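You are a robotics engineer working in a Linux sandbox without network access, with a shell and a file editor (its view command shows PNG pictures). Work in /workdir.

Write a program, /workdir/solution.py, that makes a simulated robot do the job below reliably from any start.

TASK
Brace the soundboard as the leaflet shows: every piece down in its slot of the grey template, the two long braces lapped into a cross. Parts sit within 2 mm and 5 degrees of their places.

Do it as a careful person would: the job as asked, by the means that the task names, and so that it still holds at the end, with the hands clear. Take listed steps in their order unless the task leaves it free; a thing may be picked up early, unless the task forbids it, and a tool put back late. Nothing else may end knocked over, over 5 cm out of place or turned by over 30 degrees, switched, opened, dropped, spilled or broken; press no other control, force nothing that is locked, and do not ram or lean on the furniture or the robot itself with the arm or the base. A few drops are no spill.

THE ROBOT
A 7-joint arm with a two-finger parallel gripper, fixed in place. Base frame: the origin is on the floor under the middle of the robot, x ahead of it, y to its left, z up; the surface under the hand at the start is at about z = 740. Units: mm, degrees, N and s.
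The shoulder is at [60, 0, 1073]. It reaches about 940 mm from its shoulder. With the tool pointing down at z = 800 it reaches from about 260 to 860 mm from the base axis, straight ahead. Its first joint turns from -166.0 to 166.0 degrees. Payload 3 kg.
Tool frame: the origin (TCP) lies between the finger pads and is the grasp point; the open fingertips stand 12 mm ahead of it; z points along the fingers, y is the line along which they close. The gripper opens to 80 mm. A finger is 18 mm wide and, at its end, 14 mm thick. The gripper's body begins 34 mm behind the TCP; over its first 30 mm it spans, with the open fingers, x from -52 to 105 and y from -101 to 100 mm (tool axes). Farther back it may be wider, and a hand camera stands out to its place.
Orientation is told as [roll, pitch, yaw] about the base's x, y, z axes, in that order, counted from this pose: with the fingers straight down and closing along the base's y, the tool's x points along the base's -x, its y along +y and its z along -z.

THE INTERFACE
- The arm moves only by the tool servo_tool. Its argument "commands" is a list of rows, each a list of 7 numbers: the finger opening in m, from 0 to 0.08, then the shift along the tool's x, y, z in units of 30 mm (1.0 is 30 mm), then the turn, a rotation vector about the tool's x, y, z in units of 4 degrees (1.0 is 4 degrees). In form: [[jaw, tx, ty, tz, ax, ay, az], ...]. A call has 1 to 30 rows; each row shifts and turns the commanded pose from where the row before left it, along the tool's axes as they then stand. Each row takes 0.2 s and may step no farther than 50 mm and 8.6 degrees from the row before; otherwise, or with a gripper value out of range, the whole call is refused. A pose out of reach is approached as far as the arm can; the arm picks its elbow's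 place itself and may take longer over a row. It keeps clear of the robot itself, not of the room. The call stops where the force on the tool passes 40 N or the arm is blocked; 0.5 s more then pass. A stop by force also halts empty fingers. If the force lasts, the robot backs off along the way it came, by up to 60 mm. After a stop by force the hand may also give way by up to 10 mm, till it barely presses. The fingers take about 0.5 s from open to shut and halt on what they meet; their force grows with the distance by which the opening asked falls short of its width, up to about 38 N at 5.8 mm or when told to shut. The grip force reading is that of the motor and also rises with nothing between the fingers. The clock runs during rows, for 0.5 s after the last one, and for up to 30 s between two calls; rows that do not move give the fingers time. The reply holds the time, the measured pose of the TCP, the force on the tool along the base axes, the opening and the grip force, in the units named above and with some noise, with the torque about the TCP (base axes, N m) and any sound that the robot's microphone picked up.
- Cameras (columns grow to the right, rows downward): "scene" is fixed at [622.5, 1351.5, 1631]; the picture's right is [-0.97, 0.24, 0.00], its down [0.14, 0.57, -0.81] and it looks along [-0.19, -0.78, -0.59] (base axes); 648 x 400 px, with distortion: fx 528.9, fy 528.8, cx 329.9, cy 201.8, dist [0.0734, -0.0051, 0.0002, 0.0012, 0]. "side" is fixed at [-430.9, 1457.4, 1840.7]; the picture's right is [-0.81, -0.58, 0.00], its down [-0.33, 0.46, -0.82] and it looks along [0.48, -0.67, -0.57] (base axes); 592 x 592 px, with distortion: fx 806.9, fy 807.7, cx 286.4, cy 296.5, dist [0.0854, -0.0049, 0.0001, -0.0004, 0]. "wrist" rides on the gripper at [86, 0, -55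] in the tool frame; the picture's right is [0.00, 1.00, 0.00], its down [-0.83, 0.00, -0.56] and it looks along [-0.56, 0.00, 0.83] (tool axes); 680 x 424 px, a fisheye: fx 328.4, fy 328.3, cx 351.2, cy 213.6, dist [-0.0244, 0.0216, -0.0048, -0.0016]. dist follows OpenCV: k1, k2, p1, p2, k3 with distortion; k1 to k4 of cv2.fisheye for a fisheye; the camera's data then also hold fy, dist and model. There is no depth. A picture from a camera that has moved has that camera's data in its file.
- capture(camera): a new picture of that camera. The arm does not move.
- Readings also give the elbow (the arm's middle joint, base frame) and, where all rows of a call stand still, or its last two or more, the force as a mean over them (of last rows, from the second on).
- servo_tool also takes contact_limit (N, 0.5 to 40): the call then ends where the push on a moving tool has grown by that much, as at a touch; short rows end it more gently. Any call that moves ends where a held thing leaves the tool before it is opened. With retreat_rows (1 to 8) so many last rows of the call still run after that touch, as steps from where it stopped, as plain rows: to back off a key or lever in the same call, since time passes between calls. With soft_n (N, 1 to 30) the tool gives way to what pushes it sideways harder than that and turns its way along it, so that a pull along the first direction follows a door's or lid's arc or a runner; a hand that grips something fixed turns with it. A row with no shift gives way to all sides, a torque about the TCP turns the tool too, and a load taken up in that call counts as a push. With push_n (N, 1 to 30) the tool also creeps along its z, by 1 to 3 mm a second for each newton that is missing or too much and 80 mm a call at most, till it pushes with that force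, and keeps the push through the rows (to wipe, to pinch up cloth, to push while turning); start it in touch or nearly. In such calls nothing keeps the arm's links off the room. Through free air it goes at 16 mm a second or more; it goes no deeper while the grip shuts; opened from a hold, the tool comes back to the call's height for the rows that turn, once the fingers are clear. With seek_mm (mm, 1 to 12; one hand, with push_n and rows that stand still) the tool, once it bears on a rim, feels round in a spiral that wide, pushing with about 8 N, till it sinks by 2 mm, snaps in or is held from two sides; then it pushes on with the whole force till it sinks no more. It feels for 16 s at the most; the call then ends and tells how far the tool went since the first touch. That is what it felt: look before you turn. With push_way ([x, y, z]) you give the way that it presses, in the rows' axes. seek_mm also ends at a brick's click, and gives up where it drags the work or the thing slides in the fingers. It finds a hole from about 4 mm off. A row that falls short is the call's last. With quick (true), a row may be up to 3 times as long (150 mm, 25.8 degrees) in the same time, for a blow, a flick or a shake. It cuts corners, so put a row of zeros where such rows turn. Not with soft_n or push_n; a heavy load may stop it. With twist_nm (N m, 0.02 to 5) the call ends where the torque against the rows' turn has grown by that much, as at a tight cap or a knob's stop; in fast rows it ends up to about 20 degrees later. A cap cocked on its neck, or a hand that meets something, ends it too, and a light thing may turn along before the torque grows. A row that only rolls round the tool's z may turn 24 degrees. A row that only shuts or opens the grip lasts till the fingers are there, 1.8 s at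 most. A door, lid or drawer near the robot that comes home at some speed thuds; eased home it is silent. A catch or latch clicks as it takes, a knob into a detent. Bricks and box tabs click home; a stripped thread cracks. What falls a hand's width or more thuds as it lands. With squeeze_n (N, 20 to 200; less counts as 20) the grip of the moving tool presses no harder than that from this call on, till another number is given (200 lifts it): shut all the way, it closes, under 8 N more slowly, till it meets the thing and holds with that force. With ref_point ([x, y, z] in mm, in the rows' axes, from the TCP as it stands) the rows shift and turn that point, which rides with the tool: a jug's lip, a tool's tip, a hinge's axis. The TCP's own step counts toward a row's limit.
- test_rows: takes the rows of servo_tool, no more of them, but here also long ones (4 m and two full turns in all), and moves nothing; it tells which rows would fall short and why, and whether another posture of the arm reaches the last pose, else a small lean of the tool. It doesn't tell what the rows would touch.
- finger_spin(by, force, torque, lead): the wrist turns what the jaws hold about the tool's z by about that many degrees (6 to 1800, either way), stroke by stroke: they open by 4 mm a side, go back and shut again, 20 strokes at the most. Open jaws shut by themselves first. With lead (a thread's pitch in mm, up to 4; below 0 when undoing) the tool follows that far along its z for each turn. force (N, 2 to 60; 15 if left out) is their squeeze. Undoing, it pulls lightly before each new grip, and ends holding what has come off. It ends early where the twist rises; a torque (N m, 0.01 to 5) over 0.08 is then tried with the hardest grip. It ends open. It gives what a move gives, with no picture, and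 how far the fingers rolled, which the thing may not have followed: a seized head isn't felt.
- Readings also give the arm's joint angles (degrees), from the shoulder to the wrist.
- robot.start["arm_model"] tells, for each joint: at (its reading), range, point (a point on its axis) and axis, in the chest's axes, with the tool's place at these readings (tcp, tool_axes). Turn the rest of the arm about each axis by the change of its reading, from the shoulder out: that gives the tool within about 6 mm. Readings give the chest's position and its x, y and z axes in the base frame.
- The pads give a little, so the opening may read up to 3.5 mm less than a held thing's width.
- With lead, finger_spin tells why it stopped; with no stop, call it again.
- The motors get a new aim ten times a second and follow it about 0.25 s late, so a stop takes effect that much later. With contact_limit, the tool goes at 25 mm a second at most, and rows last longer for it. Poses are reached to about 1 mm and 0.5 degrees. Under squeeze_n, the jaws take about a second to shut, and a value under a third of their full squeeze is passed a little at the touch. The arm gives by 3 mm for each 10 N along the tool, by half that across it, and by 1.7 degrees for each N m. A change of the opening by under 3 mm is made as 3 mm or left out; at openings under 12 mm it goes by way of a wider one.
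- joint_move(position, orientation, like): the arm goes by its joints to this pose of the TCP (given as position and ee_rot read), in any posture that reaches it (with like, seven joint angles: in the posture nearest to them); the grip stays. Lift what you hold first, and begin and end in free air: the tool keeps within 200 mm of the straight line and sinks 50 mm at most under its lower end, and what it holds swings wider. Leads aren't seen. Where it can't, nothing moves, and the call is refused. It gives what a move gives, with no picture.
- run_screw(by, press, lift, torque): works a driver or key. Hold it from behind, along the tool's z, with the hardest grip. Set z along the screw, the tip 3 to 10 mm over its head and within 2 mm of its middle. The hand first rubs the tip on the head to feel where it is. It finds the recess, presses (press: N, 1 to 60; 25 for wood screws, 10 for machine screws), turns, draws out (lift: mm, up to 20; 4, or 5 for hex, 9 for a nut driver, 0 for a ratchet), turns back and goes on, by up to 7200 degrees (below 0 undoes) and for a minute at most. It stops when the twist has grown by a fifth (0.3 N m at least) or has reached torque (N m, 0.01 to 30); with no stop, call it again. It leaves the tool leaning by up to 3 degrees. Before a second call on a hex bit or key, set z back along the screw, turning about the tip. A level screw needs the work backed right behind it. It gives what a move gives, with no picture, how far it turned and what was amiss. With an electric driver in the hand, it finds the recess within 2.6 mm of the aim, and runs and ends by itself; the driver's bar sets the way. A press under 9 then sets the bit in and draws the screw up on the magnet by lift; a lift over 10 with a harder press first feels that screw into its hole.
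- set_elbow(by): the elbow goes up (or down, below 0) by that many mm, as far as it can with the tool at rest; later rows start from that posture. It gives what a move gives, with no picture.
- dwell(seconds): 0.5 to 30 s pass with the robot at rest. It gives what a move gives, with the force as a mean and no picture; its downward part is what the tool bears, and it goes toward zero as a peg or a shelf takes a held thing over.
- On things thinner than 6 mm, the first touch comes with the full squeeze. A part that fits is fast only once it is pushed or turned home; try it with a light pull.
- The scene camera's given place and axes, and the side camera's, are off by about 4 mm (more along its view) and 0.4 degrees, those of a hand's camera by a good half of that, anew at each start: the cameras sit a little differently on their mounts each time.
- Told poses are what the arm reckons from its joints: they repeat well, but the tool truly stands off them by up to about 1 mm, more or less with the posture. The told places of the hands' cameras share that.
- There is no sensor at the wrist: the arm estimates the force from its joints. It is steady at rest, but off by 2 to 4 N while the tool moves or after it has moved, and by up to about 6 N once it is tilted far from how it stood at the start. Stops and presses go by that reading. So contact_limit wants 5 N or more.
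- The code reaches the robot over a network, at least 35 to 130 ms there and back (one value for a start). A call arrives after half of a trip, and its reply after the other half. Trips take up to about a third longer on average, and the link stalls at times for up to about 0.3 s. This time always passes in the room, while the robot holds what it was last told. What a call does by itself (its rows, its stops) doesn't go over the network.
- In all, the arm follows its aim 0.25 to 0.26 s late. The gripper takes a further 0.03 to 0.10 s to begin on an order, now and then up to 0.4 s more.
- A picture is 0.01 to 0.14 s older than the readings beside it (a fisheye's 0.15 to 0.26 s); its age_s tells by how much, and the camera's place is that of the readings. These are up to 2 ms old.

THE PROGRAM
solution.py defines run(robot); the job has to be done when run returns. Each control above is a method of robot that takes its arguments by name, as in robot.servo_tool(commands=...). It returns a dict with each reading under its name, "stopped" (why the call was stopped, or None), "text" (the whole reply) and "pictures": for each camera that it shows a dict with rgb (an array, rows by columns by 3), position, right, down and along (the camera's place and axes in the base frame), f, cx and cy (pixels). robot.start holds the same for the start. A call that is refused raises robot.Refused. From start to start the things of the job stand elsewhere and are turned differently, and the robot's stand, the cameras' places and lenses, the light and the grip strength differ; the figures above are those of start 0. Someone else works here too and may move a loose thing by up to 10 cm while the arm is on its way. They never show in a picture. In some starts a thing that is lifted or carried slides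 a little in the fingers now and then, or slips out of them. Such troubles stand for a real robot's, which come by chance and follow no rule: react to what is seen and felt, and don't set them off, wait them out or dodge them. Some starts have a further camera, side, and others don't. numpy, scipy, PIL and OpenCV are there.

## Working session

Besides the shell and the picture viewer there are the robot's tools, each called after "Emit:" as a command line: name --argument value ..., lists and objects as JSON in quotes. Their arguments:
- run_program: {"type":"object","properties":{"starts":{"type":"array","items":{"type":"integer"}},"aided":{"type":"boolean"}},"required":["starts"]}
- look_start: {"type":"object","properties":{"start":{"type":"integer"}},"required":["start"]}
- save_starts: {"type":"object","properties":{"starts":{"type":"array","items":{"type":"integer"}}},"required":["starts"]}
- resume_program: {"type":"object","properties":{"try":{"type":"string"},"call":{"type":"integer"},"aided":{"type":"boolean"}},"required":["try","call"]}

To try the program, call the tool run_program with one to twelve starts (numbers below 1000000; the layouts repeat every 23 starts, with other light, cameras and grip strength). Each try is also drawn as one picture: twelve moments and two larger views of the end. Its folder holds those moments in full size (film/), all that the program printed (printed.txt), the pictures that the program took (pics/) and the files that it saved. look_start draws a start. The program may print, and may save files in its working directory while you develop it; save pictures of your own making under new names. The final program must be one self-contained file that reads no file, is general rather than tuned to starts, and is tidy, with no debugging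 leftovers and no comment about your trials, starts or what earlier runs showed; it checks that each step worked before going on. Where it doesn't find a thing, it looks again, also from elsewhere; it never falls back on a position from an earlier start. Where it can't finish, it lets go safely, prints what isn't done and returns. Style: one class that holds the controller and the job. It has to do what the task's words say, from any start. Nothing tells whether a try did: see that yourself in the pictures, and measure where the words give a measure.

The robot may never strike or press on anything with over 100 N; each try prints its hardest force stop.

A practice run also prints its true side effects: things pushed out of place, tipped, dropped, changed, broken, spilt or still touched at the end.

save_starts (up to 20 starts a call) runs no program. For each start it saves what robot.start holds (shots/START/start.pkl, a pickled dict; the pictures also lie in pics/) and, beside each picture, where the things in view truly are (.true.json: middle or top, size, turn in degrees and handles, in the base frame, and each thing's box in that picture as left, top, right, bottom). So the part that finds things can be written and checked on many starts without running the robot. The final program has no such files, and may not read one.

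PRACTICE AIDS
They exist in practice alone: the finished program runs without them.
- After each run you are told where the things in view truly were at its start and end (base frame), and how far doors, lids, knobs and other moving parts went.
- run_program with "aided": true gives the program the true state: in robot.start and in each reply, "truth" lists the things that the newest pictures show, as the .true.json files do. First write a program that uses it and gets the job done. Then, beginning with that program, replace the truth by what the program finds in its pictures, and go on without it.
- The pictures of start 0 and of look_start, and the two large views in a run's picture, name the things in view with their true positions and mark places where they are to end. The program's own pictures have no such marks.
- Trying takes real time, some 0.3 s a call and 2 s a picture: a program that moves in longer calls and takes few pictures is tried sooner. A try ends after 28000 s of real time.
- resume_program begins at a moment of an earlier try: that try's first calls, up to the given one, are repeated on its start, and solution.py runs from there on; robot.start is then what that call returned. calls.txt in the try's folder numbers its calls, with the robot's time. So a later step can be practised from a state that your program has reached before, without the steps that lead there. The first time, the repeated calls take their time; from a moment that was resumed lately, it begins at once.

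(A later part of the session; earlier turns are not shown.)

```bash
cd /workdir; cat src/e_work.py
```

```text
    # ------------------------------------------------------------ finding one piece

    def middle(self, thing):
        return carry(thing.pose, [0, 0, thing.piece.height / 2])

    def forget(self, thing):
        self.loose = [other for other in self.loose if other is not thing]

    def open_view(self, view, thing=None):
        """The view without all that is known, but for this thing and the slot that it lies in."""
        index = self.slot_at(thing) if thing else None
        shapes = self.known_shapes(view, self.things(thing), [i for i in range(len(STEPS)) if i != index])
        view = masked(view, shapes + (self.rims(view) if index is None or thing.piece.tone == 'pale' else []))
        view.seams = index is None and not self.held
        if index is not None:
            view.floor = self.slot(index)[2, 3] + min(SLOT_DEPTH, thing.piece.height - 1)
        return view

    def search(self, place):
        """Looks from several sides at the surroundings of a place for whatever pieces are missing."""
        self.jaw = 80.0
        point = np.r_[place[:2], self.table]
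        bearing, height = polar(shift(*point) @ DOWN)[0], 130 - self.chance(30)
        wrists = np.array([-90, 0, 90, 180]) - 15 + self.chance(25)
        poses = [self.vantage(point, [bearing + wrist], height) for wrist in (wrists if self.wrist < 45 else wrists[::-1])]
        views = [self.look(pose) for pose in poses if pose is not None]
        if views:
            self.find_pieces(views, point, 240)

    def choose(self, index):
        """The loose piece for a step: one that was dropped on the board, else the nearest that stands upright."""
        piece, slot = STEPS[index][0], self.slot(index)
        for offset in (None, 0, 12):
            if offset is not None:
                self.loose = []
                self.find_pieces(self.survey(offset), self.board[:3, 3], 720)
                for place in self.drops[::-1]:
                    if self.is_missing(piece):
                        self.search(place)
            suitable = [thing for thing in self.loose if thing.piece is piece]
            if suitable:
                return min(suitable, key=lambda thing: norm((thing.pose - slot)[:2, 3]) + self.chance(300)
                           + 2000 * (self.middle(thing)[2] < self.table + 12))
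        raise RuntimeError(f'no {piece.name} was found')

    def inspect(self, thing):
        """Looks at a loose piece from its side to make sure what it is and how it lies. Gives the view if it is there."""
        piece, middle, index = thing.piece, self.middle(thing), self.slot_at(thing)
        self.jaw = 80.0
        yaws = [heading(thing.pose) + 90, heading(thing.pose) - 90]
        pose = self.vantage(middle, yaws, 42 + piece.length / 9, 32 if index is None else 0)
        view = self.open_view(self.look(pose), thing) if pose is not None else None
        if view is None:
            found = SimpleNamespace(score=0.0)
        elif index is None:
            way = thing.pose[:2, 0] / norm(thing.pose[:2, 0])
            found = self.identify((middle[:2], way, piece.length), self.look_alikes(piece), [view] + thing.views, self.floors(thing))
        else:
            found = self.fit_in_slot(index, view)
        note('   side', brief(found) if found.score else 0)  #DEV
        if found.score < 0.55:
            self.forget(thing)
            return None
        if found.piece is not piece:
            for other in self.loose:
                other.piece = piece if other.piece is found.piece else other.piece
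        vars(thing).update(vars(found))
        if found.piece is not piece:
            raise RuntimeError('it was the other cross brace')
        return view

    # ------------------------------------------------------------ planning

    def workable(self, tool, jaw, floor, gap):
        return in_reach(tool) and clearance(tool, hand_points(jaw), floor) > gap

    def seat_for(self, index, grip, walls):
        """The piece's pose in its slot that the hand can reach with this grip, if any."""
        seats = [self.slot(index) @ twin for twin in STEPS[index][0].twins]
        seats = [seat for seat in seats if self.workable(shift(z=15) @ seat @ inv(grip), 40, walls, 0)]
        return min(seats, key=lambda seat: self.effort(seat @ inv(grip)), default=None)

    def usual_grasp(self, index, pose, floor, walls):
        """A grasp with which a piece can go straight into its slot, if there is one: the camera looks at its nearer end."""
        piece, grasps = STEPS[index][0], []
        for x, flip in [(x, flip) for x in piece.holds for flip in ([0, 180] if x == 0 else [180 * (x > 0)])]:
            grip = inv(shift(x, 0, piece.tips + 12) @ turn(z=flip) @ DOWN)
            tool, seat = pose @ inv(grip), self.seat_for(index, grip, walls)
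            if seat is not None and pose[2, 2] > 0.99 and self.workable(tool, piece.width + 7, floor, 0.3):
                cost = self.effort(tool) + 10 * strain(seat @ inv(grip)) + self.chance(200)
                grasps.append(SimpleNamespace(tool=tool, axis=1, opening=piece.width + 7, cost=cost))
        return min(grasps, key=lambda grasp: grasp.cost, default=None)

    def holds(self, thing):
        """Frames on top of a piece, however it lies, with y along an axis across which the jaws can span it."""
        piece, rotation = thing.piece, thing.pose[:3, :3]
        up = abs(rotation[2]).argmax()
        for axis in {0, 1, 2} - {up}:
            along = 3 - up - axis
            frame = np.eye(4)
            frame[:3, 1], frame[:3, 2] = np.eye(3)[axis], np.eye(3)[up] * np.sign(rotation[2, up])
            frame[:3, 0] = np.cross(frame[:3, 1], frame[:3, 2])
            points = carry(inv(frame), piece.points)
            middle, half = (points[:, 0].max() + points[:, 0].min()) / 2, np.ptp(points[:, 0]) / 2
            places = np.arange(0, 9, 4) if along else np.arange(0, 46 if piece is PLATE else half - 4, 5)
            for x in np.r_[places, -places[1:]]:
                near = points[abs(points[:, 0] - middle - x) < 8]
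                (_, left, bottom), (_, right, top) = near.min(0), near.max(0)
                if right - left < 65:
                    spot = thing.pose @ frame @ shift(middle + x, (left + right) / 2, top - 2)
                    yield SimpleNamespace(frame=spot, axis=axis, span=right - left, height=top - bottom, cost=abs(x) / 8 + 8 * (axis == 0))

    def any_grasp(self, thing, floor):
        """The least awkward grasp that gets hold of a piece where the usual ones do not."""
        leans = [(turn(z=flip) @ turn(roll, pitch), 1.2 * abs(roll) + 0.4 * abs(pitch))
                 for flip in (0, 180) for roll in range(-27, 28, 3) for pitch in range(-40, 41, 5)]
        options = [(hold.cost + cost + self.chance(8), hold, lean) for hold in self.holds(thing) for lean, cost in leans]
        bodies, best = {}, SimpleNamespace(cost=np.inf)
        for cost, hold, lean in sorted(options, key=lambda option: option[0]):
            tool = hold.frame @ lean @ shift(z=12) @ DOWN
            if cost > best.cost or not in_reach(tool, 725):
                continue
            opening = max(round(hold.span) + 5.5, 12.5)
            if opening not in bodies:
                bodies[opening] = np.vstack([hand_points(opening), hand_points(opening - 6)])
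            body = bodies[opening]
            deepest = hold.height - 2.5 + hold.span / 2 * abs(lean[2, 1])
            tool = tool @ shift(z=min((clearance(tool, body, floor) - 1.2) / -tool[2, 2], deepest))
            faces = between_jaws(thing.piece, inv(tool) @ thing.pose, hold.axis)
            bite = 0 if faces is None else min(12 - face[:, 2].min() for face in faces)
            if bite > 2 and in_reach(tool, 716) and min(clearance(tool @ shift(z=-z), body, floor) for z in (0, 8, 25)) > 0.7:
                cost += 60 / min(bite, hold.height) + max(stretch(tool) - 708, 0) + strain(tool) / 3
                if cost < best.cost:
                    best = SimpleNamespace(tool=tool, axis=hold.axis, opening=opening, cost=cost, shallow=bite < min(3, hold.height / 2))
        return best if best.cost < np.inf else None

    def chance(self, size):
        """Noise for a cost once a step has failed, so that it is not tried the same way over and over."""
        return self.dice.uniform(0, size) if self.restless else 0.0

    def parking_place(self, index):
        """A bare place on the mat nearby where the held piece can be laid, stood up and taken with a usual grasp."""
        piece, now = self.held.piece, self.aim @ self.grip
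        rest = nearest_rest(piece, self.held.pose)
        floor, walls, body = self.terrain(self.things(), 6), self.terrain([]), hand_points(self.width + 7)
        half = np.array([piece.length / 2 + 12, piece.width / 2 + 24 + (piece.height / 2 + 8) * (rest[2, 2] < 0.5)])
        room = ground(-half, half + 1, 0, 4).reshape(-1, 3)
        places = ground(now[:2, 3] - 720, now[:2, 3] + 720, self.table, 24).reshape(-1, 3)
        places = [place for place in places if 300 < norm((place - SHOULDER)[:2]) < 720 and self.is_bare(place[None])]
        options = itertools.product(places, range(-180, 180, 15))
        for place, spin in sorted(options, key=lambda o: norm(o[0] - now[:3, 3]) + 1.5 * abs(o[1])):
            pose = shift(*place) @ turn(z=heading(now) + spin)
            points, tool = carry(pose, room), pose @ rest @ inv(self.grip)
            if self.is_bare(points) and floor(points).max() < self.table + 1 and in_reach(tool) and strain(tool) < 15:
                lowest = carry(tool, body)[:, 2].min()
                if clearance(tool, body, floor) > lowest - self.table - 0.5 and self.usual_grasp(index, pose, floor, walls):
                    return shift(z=max(self.table - lowest, 0)) @ pose @ rest
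        raise RuntimeError(f'there is no room to lay the {piece.name} down')

    def hover_pose(self, seat):
        """Where to hold the piece for a look at it and its slot: where the camera sees it against plain template."""
        piece, toe = self.held.piece, np.sign(self.grip[0, 0])
        points = piece.points[carry(self.grip, piece.points)[:, 0] > 5]
        weights = 1 + 8 * (points[:, 0] * toe > piece.length / 2 - 0.5)
        poses = [seat @ shift(toe * x, side * (piece.width + y), 21) for x in (0, 10, 20) for y in (7, 12, 17) for side in (1, -1)]
        local = inv(self.board) @ np.array(poses)
        eyes = np.array([carry(pose @ inv(self.grip), CAMERA) for pose in local])[:, None]
        rays = np.array([carry(pose, points) for pose in local]) - eyes
        scores = bareness(eyes - rays * eyes[..., 2:] / rays[..., 2:]) @ weights / weights.sum()
        return max(zip(poses, scores), key=lambda o: o[1] - 0.03 * norm((o[0] - seat)[:2, 3]) + self.chance(1))[0] @ inv(self.grip)

    # ------------------------------------------------------------ handling

    def sight(self, thing, tool, side_view, floor):
        """Takes a last look at a piece from behind this tool pose, and gives the pose as it has to be then."""
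        piece, grip = thing.piece, inv(tool) @ thing.pose
        self.jaw = 80.0
        back = next((z for z in (38, 50, 65) if clearance(tool @ shift(z=-z), hand_points(80), floor) > 5), 80)
        view = self.open_view(self.look(tool @ shift(z=-back)), thing)
        pose = fit_piece(piece, thing.pose, [view, side_view], [3, 3, 0.3, 0.03, 0.03, 2] if thing.level else [3, 3, 3, 3, 3, 2])
        pose = fit_piece(piece, pose, [view], [0.5, 1, 0.05, 0.02, 0.02, 0.5], (4, 2, 2))
        note('   along', (inv(thing.pose) @ pose)[:3, 3], heading(inv(thing.pose) @ pose), agreement(piece, pose, [view]), 'dz', thing.level and pose[2, 3] - thing.level)  #DEV
        if agreement(piece, pose, [view]) < 0.5:
            thing.views = [view]
            raise RuntimeError(f'the {piece.name} does not lie as it seemed to')
        thing.pose = at_height(pose, 0.3 * pose[2, 3] + 0.7 * thing.level) if thing.level else pose
        return thing.pose @ inv(grip)

    def pick(self, thing, grasp, side_view, floor):
        piece, tool = thing.piece, self.sight(thing, grasp.tool, side_view, floor)
        self.set_jaw(grasp.opening)
        above = tool @ shift(z=-piece.height - 3)
        self.move(line(self.aim, above, 12))
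        self.trim(above, np.zeros(3), (1.2, 0.7, 2))
        if self.send(line(self.aim, self.aim @ inv(above) @ tool, 3), contact_limit=10):
            raise RuntimeError(f'the fingers met something on the way to the {piece.name}')
        self.trim(tool, np.zeros(3), (1.5, 1.0, 0.3 if piece.height < 10 else 0.6))
        self.set_jaw(0)
        grip, width = squeezed(piece, inv(self.at) @ thing.pose, grasp.axis)
        note('   width', self.width, width, 'axis', grasp.axis, polar(self.at))  #DEV
        if abs(self.width - width + 1) > 2.5:
            raise RuntimeError(f'the fingers did not close on the {piece.name}')
        self.forget(thing)
        self.held, self.grip = thing, grip
        self.move(line(self.aim, shift(z=14) @ self.aim, 6))

    def let_go(self):
        """Takes the load off the fingers, opens them a little and draws them away."""
        piece, self.held = self.held.piece, None
        self.send(line(self.aim, at_height(self.aim, self.at[2, 3] + 0.7), 2))
        self.set_jaw(max(self.width + 6, 12.5))
        self.move(line(self.aim, self.aim @ shift(z=-piece.height - 12), 6))

    def lay_down(self, pose):
        """Lowers the held piece onto this place until it bears."""
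        thing, tool = self.held, pose @ inv(self.grip)
        self.travel(shift(z=16) @ tool)
        self.send(line(self.aim, shift(z=-1.5) @ tool, 2) + [shift(z=-1.5) @ tool])
        thing.pose = at_height(pose, self.table + nearest_rest(thing.piece, pose)[2, 3])
        self.let_go()
        self.loose.append(thing)

    def stand_up(self, thing, side_view, floor):
        """Rolls a piece that lies on its side onto its underside. Tells whether there was room for that.

        One fingertip, leaning, presses on the edge of its underside, draws it up and sinks, so that the piece swings upright.
        """
        piece, side = thing.piece, np.sign(thing.pose[2, 1])
        size, jaw = piece.width, piece.height + piece.width + 6
        edge = shift(y=-side * size / 2) @ turn(-90 * side) @ turn(z=90 + 90 * side)     # y runs to its top, z up
        scatter = self.chance(0.1) - self.chance(0.1)

        def stations(frame, hand, lean):
            inset = (0.28 + lean / 75 + scatter) * size
            top = size + inset * np.tan(np.radians(lean))
            path = [(inset, top + 2.5, lean), (inset, top - 1.7, lean), (-0.4 * size, size - 1.7, lean), (-0.5 * size, 0.8 * inset, 0)]
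            return [frame @ shift(0, y, z) @ turn(roll) @ shift(0, jaw / 2, 12) @ hand for y, z, roll in path]

        places = np.arange(0, piece.length / 2 - 15, 15)
        options = [(shift(x) @ turn(z=flip) @ DOWN, lean) for x in np.r_[places, -places[1:]] for flip in (0, 180) for lean in (14, 0)]
        options = [o for o in options if all(self.workable(tool, jaw, floor, 0.5) for tool in stations(thing.pose @ edge, *o))]
        if not options or abs(thing.pose[2, 1]) < 0.99:
            return False
        option = min(options, key=lambda o: self.effort(thing.pose @ edge @ o[0]) + 5 * abs(o[0][0, 3]) - 40 * o[1] + self.chance(300))
        self.sight(thing, stations(thing.pose @ edge, option[0], 0)[1], side_view, floor)
        self.set_jaw(jaw)
        jaw, edge = self.width, thing.pose @ edge
        start = stations(edge, *option)[0]
        self.move(line(self.aim, shift(z=12) @ start, 8) + line(shift(z=12) @ start, start, 6))
        self.trim(start, np.array([0, 0, 12]), (2, 0.4, 0.4))
        stages = stations(shift(*(self.aim - start)[:3, 3]) @ edge, *option)
        self.send([pose for a, b in zip(stages, stages[1:]) for pose in line(a, b, size / 2)])
        note('   rolled', option[1], carry(inv(edge) @ self.at, (0, 0, 12)) - [0, jaw / 2, 0], REC.log[-1][2]['force'])  #DEV
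        away = shift(*edge[:3, 1] * -2) @ self.aim
        self.move(line(self.aim, away, 1) + line(away, shift(z=piece.height + 12) @ away, 6))
        thing.pose = edge @ shift(y=0.1 * size) @ turn(z=90 + 90 * side)
        return True

    def drag_clear(self, thing, side_view, floor):
        """Presses on a hemmed-in piece with the shut fingers and draws it to where there is more room. Tells whether it could."""
        piece, frame = thing.piece, shift(*self.middle(thing)) @ turn(z=heading(thing.pose))
        half, topples = np.array([piece.length / 2 + 22, 30]), thing.pose[2, 2] > 0.7 and piece.height > piece.width
        room = carry(frame, ground(-half, half + 1, 0, 3).reshape(-1, 3))

        def crowding(angle):
            way = (frame @ turn(z=angle))[:3, 0] * 30
            crowded = np.mean([floor(room + way * share) > room[:, 2] - 2 for share in (0.3, 0.6, 1)])
            return crowded + 0.15 * topples * abs(np.sin(np.radians(angle))) + self.overboard(shift(*way) @ frame) + self.chance(0.1), way

        way = min(map(crowding, range(0, 360, 30)), key=lambda option: option[0])[1]
        tools = [(hold.cost + abs(pitch) / 4 + abs(edge) / 3, hold.frame @ turn(z=yaw) @ turn(y=pitch) @ shift(edge, 0, 12) @ DOWN)
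                 for hold in self.holds(thing) for yaw in range(0, 360, 15) for pitch, edge in ((0, 0), (0, 6), (20, -9), (-20, 9))]
        tools.sort(key=lambda option: option[0] + self.effort(option[1]) / 50 + self.chance(3))
        tool = next((tool for _, tool in tools if all(self.workable(shift(*way * share) @ tool, 0, floor, -1) for share in (0, 0.3, 0.6, 1))), None)
        if tool is None:
            return False
        tool = self.sight(thing, tool, side_view, floor)
        self.set_jaw(0)
        above = tool @ shift(z=-8)
        self.move(line(self.aim, above, 10))
        self.trim(above, np.zeros(3), (1, 1, 0.4))
        self.send(line(self.aim, self.aim @ shift(z=8), 2), contact_limit=12)
        note('   drag', way, polar(self.at), REC.log[-1][2]['force'])  #DEV
        self.send(line(self.aim, shift(*way) @ self.aim, 3), contact_limit=20)
        note('   dragged', REC.log[-1][2]['force'])  #DEV
        self.move(line(self.aim, self.aim @ shift(z=-25), 6))
        thing.pose = shift(*way) @ thing.pose
        return True

    def aim_at_slot(self, index, seat):
        """Holds the piece beside its slot and measures both in one picture. Gives the seat, or None if the piece slid."""
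        piece = self.held.piece
        view = self.look(self.hover_pose(seat))
        held = SimpleNamespace(piece=piece, pose=self.at @ self.grip)
        open_view = self.open_view(view)
        pose = fit_piece(piece, held.pose, [open_view], [4, 1, 2, 0.3, 2, 1], (16, 10, 6, 3, 2))
        toe = np.array([np.sign(self.grip[0, 0]) * piece.length / 2, 0, 3])
        slide = inv(held.pose) @ pose
        note('   in hand', carry(slide, toe) - toe, rotvec(slide), agreement(piece, pose, [open_view]))  #DEV
        if norm(carry(slide, toe) - toe) > 2.8 or norm(rotvec(slide)) > 2.8:
            return None
        held.pose = fit_piece(piece, held.pose, [open_view], [1, 1, 0.05, 0.05, 0.03, 1], (6, 4, 2, 2))
        if agreement(piece, held.pose, [open_view]) < 0.5:
            return None
        self.grip = inv(self.at) @ held.pose
        view = masked(view, [shape for thing in self.things() + [held] for shape in outlines(thing.piece, thing.pose, view)], 3)
        others = [i for i in self.empty_slots() if i != index]
        board, _ = fit_slots(view, self.board, [index] + others, [1.5, 1.5, 0.3, 0.05, 0.05, 0.4], (8, 5, 3))
        board, share = fit_slots(view, board, [index], [0.3, 0.3, 0.01, 0.01, 0.01, 0.1], (3, 2, 2))
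        note('   grip', self.grip[:3, 3], 'slot', (inv(seat) @ board @ inv(self.board) @ seat)[:3, 3], heading(inv(self.board) @ board), share)  #DEV
        if share < 0.3:
            raise RuntimeError(f'the slot of the {piece.name} was not made out')
        return board @ inv(self.board) @ seat

    def insert(self, index, seat):
        """Dips the piece's nearer end into the slot, slides it up to the slot's end and lowers the rest after it.

        The lapped brace has no play lengthwise and goes straight down. Tells whether the piece went in.
        """
        piece = self.held.piece
        lapped = piece is HIGH_CROSS
        toe = np.sign(self.grip[0, 0]) * piece.length / 2
        give = 0 if lapped else np.sign(toe)
        back = give * (2.4 if piece is PLATE else 1.4)
        tilt = np.sign(toe) * max(np.degrees(3.5 / piece.length), 1.0 if lapped else 1.3, 4 * (piece is PLATE))
        bottom = max(0, SLOT_DEPTH + 12 - self.grip[2, 3])          # the fingertips may meet the template first
        above = SLOT_DEPTH + 2 + 3 * lapped
        guide = carry(self.grip, (LAP + (toe - LAP) / 3 if lapped else toe, 0, 0))

        def tool(x, y, z, tilted):
            return seat @ shift(x + toe, y, z) @ turn(y=tilt * tilted) @ shift(-toe) @ inv(self.grip)

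        self.move(line(self.aim, tool(0, 0, 21, 0), 8))
        tries = [(0, 0), (0, 0.5), (0, -0.5), (0.7, 0), (-0.7, 0), (0, 0), (0.7, 0.5), (-0.7, -0.5), (0.7, -0.5), (-0.7, 0.5),
                 (0, 1.0), (0, -1.0), (1.4, 0), (-1.4, 0)]
        for x, y in tries:
            start = tool(x - back, y, above, 1)
            self.move(line(self.aim, start, 5), contact_limit=14)
            self.trim(start, guide, (0.22 if lapped else 0.6, 0.17, 0.7))
            offset = shift(*(self.aim - start)[:3, 3])
            stages = [self.aim] + [offset @ stage for stage in (
                tool(x - back, y, 2, 1), tool(x + 0.9 * give, y, 2, 1), tool(x + 0.9 * give, y, bottom, 0),
                tool(x + 0.3 * give, y, bottom - 1.5, 0))]
            self.send([pose for a, b in zip(stages, stages[1:]) for pose in line(a, b, 1.5)] + stages[-1:], contact_limit=14)
            height = carry(inv(seat) @ self.at, self.grip[:3, 3] * [0, 0, 1])[2]
            note('   tap', x, y, height - bottom, (inv(seat) @ self.at @ self.grip)[:2, 3], rotvec(inv(seat) @ self.at @ self.grip), REC.log[-1][2]['force'])  #DEV
            if height < bottom + 0.42 * (SLOT_DEPTH - bottom):
                return True
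            self.move(line(self.aim, shift(z=above + 2 - height) @ self.aim, 4))
        return False

    def rub_home(self, thing):
        """Presses both ends of the plate with the open fingertips, and rubs it into its slot if it rides on the rim.

        Tells whether the fingertips then rest on the template.
        """
        slot = self.slot(0)
        level = min((slot @ shift(z=SLOT_DEPTH + 12) @ turn(z=yaw) @ DOWN for yaw in (90, -90)), key=self.effort)
        pressed = shift(z=-1.5) @ level
        self.travel(shift(z=16) @ level)
        self.send(line(self.aim, pressed, 2.5) + [pressed] * 2)
        note('   pressed', self.at[2, 3] - level[2, 3], REC.log[-1][2]['force'])  #DEV
        if self.at[2, 3] > level[2, 3] + 1.5:
            home = shift(*(slot - thing.pose)[:2, 3]) @ pressed
            spiral = [shift(angle / 5 * np.cos(angle), angle / 5 * np.sin(angle)) @ home for angle in np.arange(0, 19, 0.5)]
            self.send(line(pressed, home, 1) + spiral + line(spiral[-1], pressed, 1), contact_limit=22)
            note('   rubbed', self.at[2, 3] - level[2, 3], REC.log[-1][2]['force'])  #DEV
        flush = self.at[2, 3] < level[2, 3] + 1.5
        self.move(line(self.aim, shift(z=20) @ self.aim, 6))
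        return flush

    def check(self, index):
        """Looks whether a piece lies in its slot with both ends down; one that rides on the rim counts as loose."""
        piece, slot = STEPS[index][0], self.slot(index)
        self.seated.pop(index, None)
        thing = SimpleNamespace(piece=piece, pose=slot, views=[])
        self.loose.append(thing)
        if self.inspect(thing):
            ends = carry(inv(slot) @ thing.pose, rectangle(piece.length, 0))[:, 2]
            note('   ends', ends[:2], (inv(slot) @ thing.pose)[:2, 3])  #DEV
            if self.rub_home(thing) if piece is PLATE else ends.max() < 2.5 and norm((thing.pose - slot)[:2, 3]) < 1.9:
                self.forget(thing)
                self.seated[index] = SimpleNamespace(piece=piece, pose=slot)
        return index in self.seated

    def recover(self):
        """Frees the hand after a trouble, and looks for a piece that it lost."""
        lost = (self.at @ self.grip)[:3, 3] if self.held and self.width < 3 else None
        if lost is not None:
            self.held = None
        if not self.held:
            self.set_jaw(max(self.width + 5, self.jaw, 12.5))
        self.send(line(self.aim, shift(z=30) @ self.aim, 8) + [shift(z=30) @ self.aim])
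        self.resync()
        if abs(self.twist) > 80:
            self.unwind()
        if lost is not None:
            self.drops.append(lost)
            self.search(lost)

    # ------------------------------------------------------------ the steps

    def attempt(self, index):
        """Brings a step's piece one stage nearer to its slot."""
        if self.held:
            self.lay_down(self.parking_place(index))
        if self.restless and self.is_missing(STEPS[index][0]) and self.check(index):
            return
        thing = self.choose(index)
        side_view = self.inspect(thing)
        if side_view is None:
            self.refuted.append(self.middle(thing))
            self.search(self.middle(thing))
            return
        roomy, tight, walls = self.terrain(self.things(thing), 2.4), self.terrain(self.things(thing), 1), self.terrain([])
        floor = tight if self.chance(1) > 0.5 else roomy
        if abs(thing.pose[2, 1]) > 0.7 and self.stand_up(thing, side_view, floor):
            return
        usual = self.usual_grasp(index, thing.pose, floor, walls)
        grasp = usual or self.any_grasp(thing, floor) or self.any_grasp(thing, tight)
        if not usual and (grasp is None or grasp.shallow) and self.drag_clear(thing, side_view, tight):
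            return
        if grasp is None:
            raise RuntimeError(f'the {thing.piece.name} lies where the hand cannot take it')
        self.pick(thing, grasp, side_view, floor)
        seat = self.seat_for(index, self.grip, walls) if usual else None
        if seat is not None:
            seat = self.aim_at_slot(index, seat)
        if seat is not None and self.insert(index, seat):
            self.let_go()
            if not self.check(index) and self.is_missing(thing.piece):
                self.search(seat[:3, 3])
                self.restless = True

    def persist(self, step, done, tries, trouble):
        """Repeats a step until it is done, freeing the hand after each trouble."""
        upset = self.restless = False
        for count in range(tries):
            if done():
                return
            self.restless = self.restless or upset or count > 2
            try:
                if upset:
                    self.recover()
                upset = False
                step()
            except RuntimeError as error:
                trouble, upset = error, True
        if not done():
            raise RuntimeError(trouble)

    def seat_pieces(self):
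        for index in self.empty_slots():
            trouble = f'the {STEPS[index][0].name} did not go into its slot'
            self.persist(lambda: self.attempt(index), lambda: index in self.seated, 24, trouble)

    def review(self):
        """Looks over the whole board, and closely at each piece that does not show clearly in its slot."""
        self.jaw = 80.0
        facing = heading(self.aim @ DOWN)
        poses = [self.vantage(carry(self.board, (x, 0, 0)), [facing], 150, 25) for x in (-110, 70)]
        views = [self.look(pose) for pose in poses if pose is not None]
        for index, thing in sorted(self.seated.items())[1:]:          # the sunken plate cannot have been dislodged
            del self.seated[index]
            scores = [agreement(thing.piece, thing.pose, [self.open_view(view, thing)]) for view in views]
            note('   review', index, np.array(scores))  #DEV
            self.seated[index] = thing
            if max(scores, default=0) < 0.55:
                self.check(index)

    def withdraw(self):
        """Puts down whatever the hand still holds and takes it clear of the work."""
        with suppress(RuntimeError):
            self.recover()
            if self.held:
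                self.lay_down(self.parking_place(self.empty_slots()[0]))
        with suppress(RuntimeError):
            if self.held:
                self.send(line(self.aim, at_height(self.aim, self.table), 4), contact_limit=8)
                self.let_go()
        with suppress(RuntimeError):
            bearing, radius, _, wrist, _, _ = polar(self.aim, self.wrist)
            self.travel(unpolar(bearing, min(radius, 520), self.table + 260, np.clip(wrist, -90, 160)))

    def run(self):
        try:
            self.persist(self.get_bearings, lambda: self.bench is not None, 3, None)
            self.seat_pieces()
            with suppress(RuntimeError):
                self.review()
            self.seat_pieces()
        except RuntimeError as error:
            print(f'Not finished: {error}. Not in their slots:', ', '.join(STEPS[i][0].name for i in self.empty_slots()))
        self.withdraw()


def run(robot):
    Job(robot).run()
```

```bash
cd /workdir; cat src/a_head.py
```

```text
"""Braces a soundboard: finds the template and the pieces with the hand camera and seats them in the leaflet's order.

Poses are 4x4 matrices in mm, angles are in degrees. The board's frame has its origin on the template's top where
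the long braces cross, x toward the neck. A piece's frame lies in the middle of its underside, x along its length.
"""
import itertools
from contextlib import suppress
from types import SimpleNamespace

import cv2
import numpy as np
from numpy.lib.stride_tricks import sliding_window_view
from numpy.linalg import inv, norm
from scipy.spatial.transform import Rotation
from scipy.special import ndtr


# ---------------------------------------------------------------- poses and paths

def shift(x=0.0, y=0.0, z=0.0):
    pose = np.eye(4)
    pose[:3, 3] = x, y, z
    return pose


def turn(x=0.0, y=0.0, z=0.0):
    pose = np.eye(4)
    pose[:3, :3] = Rotation.from_rotvec([x, y, z], degrees=True).as_matrix()
    return pose


def nudge(six):
    return shift(*six[:3]) @ turn(*six[3:])


def rotvec(pose):
    return Rotation.from_matrix(pose[:3, :3]).as_rotvec(degrees=True)


def heading(pose):
    return np.degrees(np.arctan2(pose[1, 0], pose[0, 0]))


def carry(pose, points):
    return np.asarray(points, float) @ pose[:3, :3].T + pose[:3, 3]


def at_height(pose, z):
    return shift(z=z - pose[2, 3]) @ pose


DOWN = np.diag([-1.0, 1.0, -1.0, 1.0])      # the tool with its fingers straight down
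SHOULDER = np.array([60.0, 0.0, 1073.0])
CAMERA = np.array([86.0, 0.0, -55.0])       # in the tool's frame


def polar(pose, near=45.0):
    """A tool pose as bearing, radius, height, wrist turn and two leans: the terms in which the arm travels."""
    x, y, _ = pose[:3, 3] - SHOULDER
    bearing = np.degrees(np.arctan2(y, x))
    quat = Rotation.from_matrix((pose @ DOWN)[:3, :3]).as_quat()
    yaw = np.degrees(2 * np.arctan2(quat[2], quat[3]))
    roll, pitch, _ = rotvec(turn(z=-yaw) @ pose @ DOWN)
    return np.array([bearing, np.hypot(x, y), pose[2, 3], (yaw - bearing - near + 180) % 360 + near - 180, roll, pitch])


def unpolar(bearing, radius, z, wrist=0.0, roll=0.0, pitch=0.0):
    return shift(*SHOULDER[:2]) @ turn(z=bearing) @ shift(radius, 0, z) @ turn(z=wrist) @ turn(roll, pitch) @ DOWN


def eased(steps):
    """The shares of a way of so many full steps at which to be, starting and ending gently."""
    index = np.arange(1, int(steps) + 4)
    speeds = np.minimum(np.minimum(index, index[::-1]), 3)
    return np.cumsum(speeds) / speeds.sum()


def line(start, end, step):
    way, spin = end[:3, 3] - start[:3, 3], rotvec(inv(start) @ end)
    return [shift(*way * t) @ start @ turn(*spin * t) for t in eased(max(norm(way) / step, norm(spin) / min(step, 6)))]


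def arc(stations, step):
    """The poses along a way round the shoulder through stations in polar terms."""
    poses = []
    for a, b in zip(stations, stations[1:]):
        d = b - a
        way = norm([np.radians(d[0]) * max(a[1], b[1]), d[1], d[2]])
        spin = abs(d[0] + d[3]) + norm(d[4:]) + abs(d[3]) * np.radians(max(norm(a[4:]), norm(b[4:])))
        if way + spin > 0.01:
            poses += [unpolar(*(a + d * t)) for t in eased(max(way / step, spin / min(8, step / 4)))]
    return poses


def stretch(pose):
    """How far the wrist is from the shoulder with the tool at this pose."""
    flange = carry(pose, [0, 0, -207])
    inward = SHOULDER - flange
    inward -= pose[:3, 2] * (inward @ pose[:3, 2])
    return norm(flange + 88 * inward / norm(inward) - SHOULDER)


def in_reach(pose, limit=710):
    return norm((pose[:3, 3] - SHOULDER)[:2]) > 245 and stretch(pose) < limit


def strain(pose):
    """How near the wrist is to the ends of its turn with the tool at this pose."""
    return max(abs(polar(pose)[3] - 45) - 150, 0)


def hand_points(jaw):
    """Points on the fingers, the hand and the wrist, in the tool's frame."""
    finger = [(0, 12), (4, 12), (9, 12), (14, 12), (15, -4), (21, -14), (30, -24)]
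    fingers = [(x, side * (jaw / 2 + y), z) for side in (1, -1) for x in (-9, -4.5, 0, 4.5, 9) for y, z in finger]
    half = [(-52, 26), (-35, 26), (-35, 103), (35, 103), (35, 24), (105, 24)]
    body = subdivide(flat(half + [(x, -y) for x, y in half[::-1]]), 7)[0]
    wrist = [carry(turn(z=angle), (75, 0, z)) for angle in range(0, 360, 30) for z in (-160, -220, -280)]
    return np.vstack([fingers, body - [0, 0, 34], body[::2] / 2 - [0, 0, 34], body[::3] - [0, 0, 110], wrist])


def clearance(pose, points, floor):
    points = carry(pose, points)
    return (points[:, 2] - floor(points)).min()


# ---------------------------------------------------------------- the kit

def prism(near, far):
    """Points along the edges of the prism between two like polygons, with the normals of the faces that meet there."""
    near, far = np.array(near, float), np.array(far, float)
    axis = (far[0] - near[0]) / norm(far[0] - near[0])
    sides = np.cross(np.roll(near, -1, 0) - near, axis)
    sides *= np.sign((sides * near).sum()) / norm(sides, axis=1)[:, None]
    edges = []
    for i, side in enumerate(sides):
        j = (i + 1) % len(near)
        edges += [(near[i], near[j], side, -axis), (far[i], far[j], side, axis)]
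        if sides[j] @ (near[i] - near[j]) < 0:
            edges.append((near[j], far[j], side, sides[j]))
    rows = []
    for a, b, first, second in edges:
        count = int(np.clip(norm(b - a) / 1.5, 3, 20 + norm(b - a) / 8))
        rows += [(a + (b - a) * t, (b - a) / norm(b - a), first, second) for t in (np.arange(count) + 0.5) / count]
    points, along, first, second = np.array(rows).transpose(1, 0, 2)
    return dict(points=points, along=along, first=first, second=second, corners=np.vstack([near, far]))


def kind(name, near, far, tone, holds, tips, twins):
    """holds: places along it where it is best taken; tips: the fingertips' height over its underside then;
    twins: the turns that leave it looking the same."""
    shape = prism(near, far)
    length, width, height = np.ptp(shape['corners'], axis=0)
    return SimpleNamespace(name=name, length=length, width=width, height=height, tone=tone, holds=holds, tips=tips,
                           twins=twins, **shape)


def bar(name, width, profile, holds, tips, tone='pale'):
    """A bar by its side view; half of that will do where both ends are alike."""
    alike = min(x for x, _ in profile) > 0
    if alike:
        profile = profile + [(-x, z) for x, z in profile[::-1]]
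    near, far = ([(x, side * width / 2, z) for x, z in profile] for side in (-1, 1))
    return kind(name, near, far, tone, holds, tips, [np.eye(4), turn(z=180)] if alike else [np.eye(4)])


LAP = 35.0
SCALLOPS = [(15, 16), (-10, 11.5), (-40, 10.5), (-70, 14.5), (-100, 9), (-140, 6), (-140, 0)]
TAPER = [(140, 0), (140, 5.5), (75, 16)]
PLATE_FACE = [(-64, -15), (64, -15), (64, -8), (41, 15), (-41, 15), (-64, -8)]

PLATE = kind('bridge plate', [(*p, 0) for p in PLATE_FACE], [(*p, 4) for p in PLATE_FACE], 'dark', [23, -23], 1.7, [np.eye(4)])
LOW_CROSS = bar('top-notched cross brace', 7, TAPER + [(39, 16), (39, 8), (31, 8), (31, 16)] + SCALLOPS, [64, -68], 7)
HIGH_CROSS = bar('bottom-notched cross brace', 7, TAPER + SCALLOPS + [(31, 0), (31, 8), (39, 8), (39, 0)], [64, -68], 7)
LONG_TONE = bar('long tone bar', 7, [(80, 0), (80, 5.5), (52, 11.5), (27, 14)], [8, -8], 7)
SHORT_TONE = bar('short tone bar', 7, [(60, 0), (60, 5.5), (39, 11.5), (20, 14)], [0], 7)
FINGER = bar('finger brace', 7, [(21, 0), (21, 7), (15, 10.7), (9, 12)], [0], 6.5)
GRAFT = bar('neck graft', 18, [(50, 0), (50, 8)], [0], 4.0)
THICK = bar('thick cross bar', 11, [(90, 0), (90, 6.5), (70, 14.5), (50, 17)], [15, -15], 10)
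TAIL = bar('tail block', 14, [(26, 0), (26, 30)], [0], 16, 'dark')

SLOT_DEPTH, SLOT_PLAY, END_PLAY = 5.0, 0.4, 0.55
BASE_TOP, MAT_TOP, CLAMP_TOP = -8.0, -20.0, 7.0                     # heights over the template's top
BASE = [(-241, -168.5), (211, -168.5), (211, 168.5), (-241, 168.5)]
CLAMPS = [(31, 106, 90), (171, 95, 46), (-189, 124, 132)]           # place and direction, mirrored on the other side
SOUND_HOLE = 70.0, 39.0
OUTLINE = [184, 186, 187, 184, 166, 134, 109, 99, 100, 106, 121, 143, 166, 188, 207, 217, 219, 217, 215]
LEAFLET = np.array([(x, y, z) for x in (-210, 210) for y, z in ((0, 0), (139, 265), (193, 0))], float)
PLATE_REST = bar('rest', 24, [(40, 0), (40, 11)], [], 0)
STEPS = [(PLATE, -71, 0, -90), (LOW_CROSS, -24.75, -24.75, 45), (HIGH_CROSS, -24.75, 24.75, -45),
         (LONG_TONE, -125, 5, -76), (SHORT_TONE, -163.1, -5, -76),
         (FINGER, -28.28, 73.54, 45), (FINGER, -56.57, 101.82, 45), (FINGER, -28.28, -73.54, -45),
         (FINGER, -56.57, -101.82, -45), (FINGER, 92, 53, 0), (FINGER, 92, -53, 0),
         (GRAFT, 156.8, 0, 90), (THICK, 127, 0, 90), (TAIL, -200.1, 0, 90)]


def rectangle(length, width):
    return np.array([(-1, -1, 0), (1, -1, 0), (1, 1, 0), (-1, 1, 0)]) * [length / 2, width / 2, 0]


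def flat(polygon, z=0.0):
    return np.c_[np.array(polygon, float)[:, :2], np.full(len(polygon), z)]


def slot_rim(piece):
    """The rim of a piece's slot in the piece's frame, counter-clockwise. The plate's has reliefs for the fingers."""
    if piece is not PLATE:
        return flat(rectangle(piece.length + 2 * END_PLAY, piece.width + 2 * SLOT_PLAY), SLOT_DEPTH)
    half = [(12, -29), (12, -15.5), (64.5, -15.5), (64.5, -7.8), (41.2, 15.5), (12, 15.5), (12, 29)]
    return flat(half + [(-x, y) for x, y in half[::-1]], SLOT_DEPTH)


def template_outline(grow=0.0):
    angles = np.radians(np.arange(0, 360, 10))
    radii = np.r_[OUTLINE, OUTLINE[-2:0:-1]] + grow
    return flat(np.c_[radii * np.cos(angles), radii * np.sin(angles)])


def sound_hole():
    angles = np.radians(np.arange(0, 360, 9))
    return flat(np.c_[SOUND_HOLE[0] + SOUND_HOLE[1] * np.cos(angles), SOUND_HOLE[1] * np.sin(angles)])


def clamp_outlines():
    return [carry(shift(x, side * y) @ turn(z=side * yaw), rectangle(38, 16)) for x, y, yaw in CLAMPS for side in (1, -1)]


def subdivide(polygon, step):
    """Points along a closed polygon and the direction of its side at each."""
    points, along = [], []
    for a, b in zip(polygon, np.roll(polygon, -1, 0)):
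        count = max(int(norm(b - a) / step), 1)
        points += [a + (b - a) * t for t in (np.arange(count) + 0.5) / count]
        along += [(b - a) / norm(b - a)] * count
    return np.array(points), np.array(along)


def rests(piece):
    """The ways a piece can lie, as its poses over the middle of its footprint; the upright ones come first."""
    ends = [np.eye(4)] if len(piece.twins) == 2 else [np.eye(4), turn(z=180)]
    sides = [] if piece.width > piece.height else [90] if piece is TAIL else [90, -90]
    return ends + [end @ shift(z=piece.width / 2) @ turn(roll) @ shift(z=-piece.height / 2) for end in ends for roll in sides]


def nearest_rest(piece, pose):
    """The way of lying that is nearest to this pose, with the piece's length along x."""
    return max((rest for rest in rests(piece) if rest[0, 0] > 0), key=lambda rest: abs(rest[2, 2] * pose[2, 2]) + rest[2, 1] * pose[2, 1])


def between_jaws(piece, grip, axis):
    """The piece's points on the two faces that the jaws meet when they shut along one of its axes, in the tool's frame."""
    points = carry(grip, piece.points)
    near = abs(points[:, 0]) < 8
    if not near.any():
        return None
    across = piece.points[near, axis]
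    return points[near][across < across.min() + 0.6], points[near][across > across.max() - 0.6]


def squeezed(piece, grip, axis):
    """The piece's pose in the tool's frame once the jaws have turned its faces to theirs and centred it, and its width."""
    swing = np.cross(grip[:3, axis] * np.sign(grip[1, axis]), [0, 1, 0])
    grip = shift(z=9) @ turn(*np.degrees(swing / np.sinc(np.arcsin(norm(swing)) / np.pi))) @ shift(z=-9) @ grip
    across = np.vstack(between_jaws(piece, grip, axis))[:, 1]
    return shift(y=-(across.min() + across.max()) / 2) @ grip, np.ptp(across)


def chunks(piece):
    """The piece as short convex stretches, each a set of points."""
    points = np.vstack([piece.points, piece.corners])
    ends = np.linspace(-piece.length / 2, piece.length / 2, int(piece.length / 20) + 2)
    return [points[(points[:, 0] > a - 4) & (points[:, 0] < b + 4)] for a, b in zip(ends, ends[1:])]


# ---------------------------------------------------------------- pictures

def as_view(picture):
    pose = np.eye(4)
    pose[:3] = np.c_[picture['right'], picture['down'], picture['along'], picture['position']]
    rgb = cv2.GaussianBlur(picture['rgb'].astype(np.float32), (0, 0), 0.6) + 2
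    red, green, blue = np.log(rgb).transpose(2, 0, 1)
    return SimpleNamespace(lens=picture, told=pose, pose=pose, rgb=rgb, light=green, red=red - green, blue=blue - green,
                           clear=np.ones(green.shape, np.uint8), floor=0.0, seams=False)


def project(view, points):
    lens = view.lens
    x, y, z = np.moveaxis((points - view.pose[:3, 3]) @ view.pose[:3, :3], -1, 0)
    k = lens.get('dist', [0.0] * 5)
    if lens.get('model') == 'fisheye':
        radius = np.hypot(x, y) + 1e-9
        angle = np.arctan2(radius, z)
        a2 = np.minimum(angle, 1.5) ** 2
        scale = angle * (1 + a2 * (k[0] + a2 * (k[1] + a2 * (k[2] + a2 * k[3])))) / radius
    else:
        z = np.maximum(z, 0.7 * np.hypot(x, y))
        r2 = (x * x + y * y) / z ** 2
        scale = (1 + r2 * (k[0] + r2 * k[1])) / z
    return np.stack([lens['cx'] + lens['f'] * x * scale, lens['cy'] + lens.get('fy', lens['f']) * y * scale], -1)


def sample(image, pixels):
    return cv2.remap(image, pixels.astype(np.float32), None, cv2.INTER_LINEAR)


def paint(image, pixels, value):
    cv2.fillPoly(image, [np.round(np.asarray(pixels) * 8).astype(np.int32)], value, shift=3)


def hull(pixels):
    return cv2.convexHull(np.asarray(pixels, np.float32))[:, 0]


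def ground(low, high, z, step):
    """A level grid of points: columns run along x, rows along y."""
    x, y = np.meshgrid(np.arange(low[0], high[0], step), np.arange(low[1], high[1], step))
    return np.dstack([x, y, np.full_like(x, z)]).astype(float)


def board_pattern(yaw, step):
    """The board's colours from above as log(red/green) and log(blue/green) over the mat's, and where they are known."""
    size = int(620 / step) | 1
    pattern = np.zeros((size, size, 3), np.float32)

    def fill(polygon, colour):
        paint(pattern, carry(turn(z=yaw), flat(polygon))[:, :2] / step + size // 2, (*colour, 1.0))

    fill(np.array(BASE) * 1.08, (0.0, 0.0))
    fill(BASE, (0.36, -0.08))
    fill(template_outline(), (0.17, 0.26))
    fill(sound_hole(), (0.36, -0.08))
    for piece, x, y, angle in STEPS:
        fill(carry(shift(x, y) @ turn(z=angle), slot_rim(piece) * [1, 0.7, 1]), (0.3, -0.05))
    return pattern


def bareness(points):
    """How far these points of the board's frame lie inside the template's plain grey, up to 5 mm."""
    plain = np.zeros((500, 500), np.uint8)
    paint(plain, template_outline()[:, :2] + 250, 1)
    for gap in [sound_hole()] + [carry(shift(x, y) @ turn(z=yaw), slot_rim(piece)) for piece, x, y, yaw in STEPS]:
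        paint(plain, gap[:, :2] + 250, 0)
    return np.minimum(sample(cv2.distanceTransform(plain, cv2.DIST_L2, 3), points[..., :2] + 250), 5)


def spot_board(view, low, high, z, step, yaws):
    """The best match of the board's colours in a picture: its likeness (up to 1) and its pose."""
    grid = ground(low, high, z, step)
    pixels = project(view, grid)
    seen = (sample(view.clear, pixels) > 0).astype(np.float32)
    colours = [np.clip(sample(cv2.blur(c, (3, 3)), pixels), -0.5, 0.5) * seen for c in (view.red, view.blue)]
    best = 0.0, None

    def total(image, weights):
        return cv2.filter2D(image, -1, np.ascontiguousarray(weights), borderType=cv2.BORDER_CONSTANT)

    for yaw in yaws:
        *pattern, known = board_pattern(yaw, step).transpose(2, 0, 1)
        area = total(seen, known) + 1
        shared = seen_spread = pattern_spread = 0
        for colour, wanted in zip(colours, pattern):
            seen_sum, wanted_sum = total(colour, known), total(seen, wanted)
            shared += total(colour, wanted) - seen_sum * wanted_sum / area
            seen_spread += total(colour ** 2, known) - seen_sum ** 2 / area
            pattern_spread += ((wanted - wanted.sum() / known.sum()) ** 2 * known).sum()
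        likeness = shared / np.sqrt((np.maximum(seen_spread, 0) + 1) * pattern_spread)
        cell = np.unravel_index(likeness.argmax(), likeness.shape)
        if likeness[cell] > best[0]:
            best = likeness[cell], shift(*grid[cell]) @ turn(z=yaw)
    return best
```

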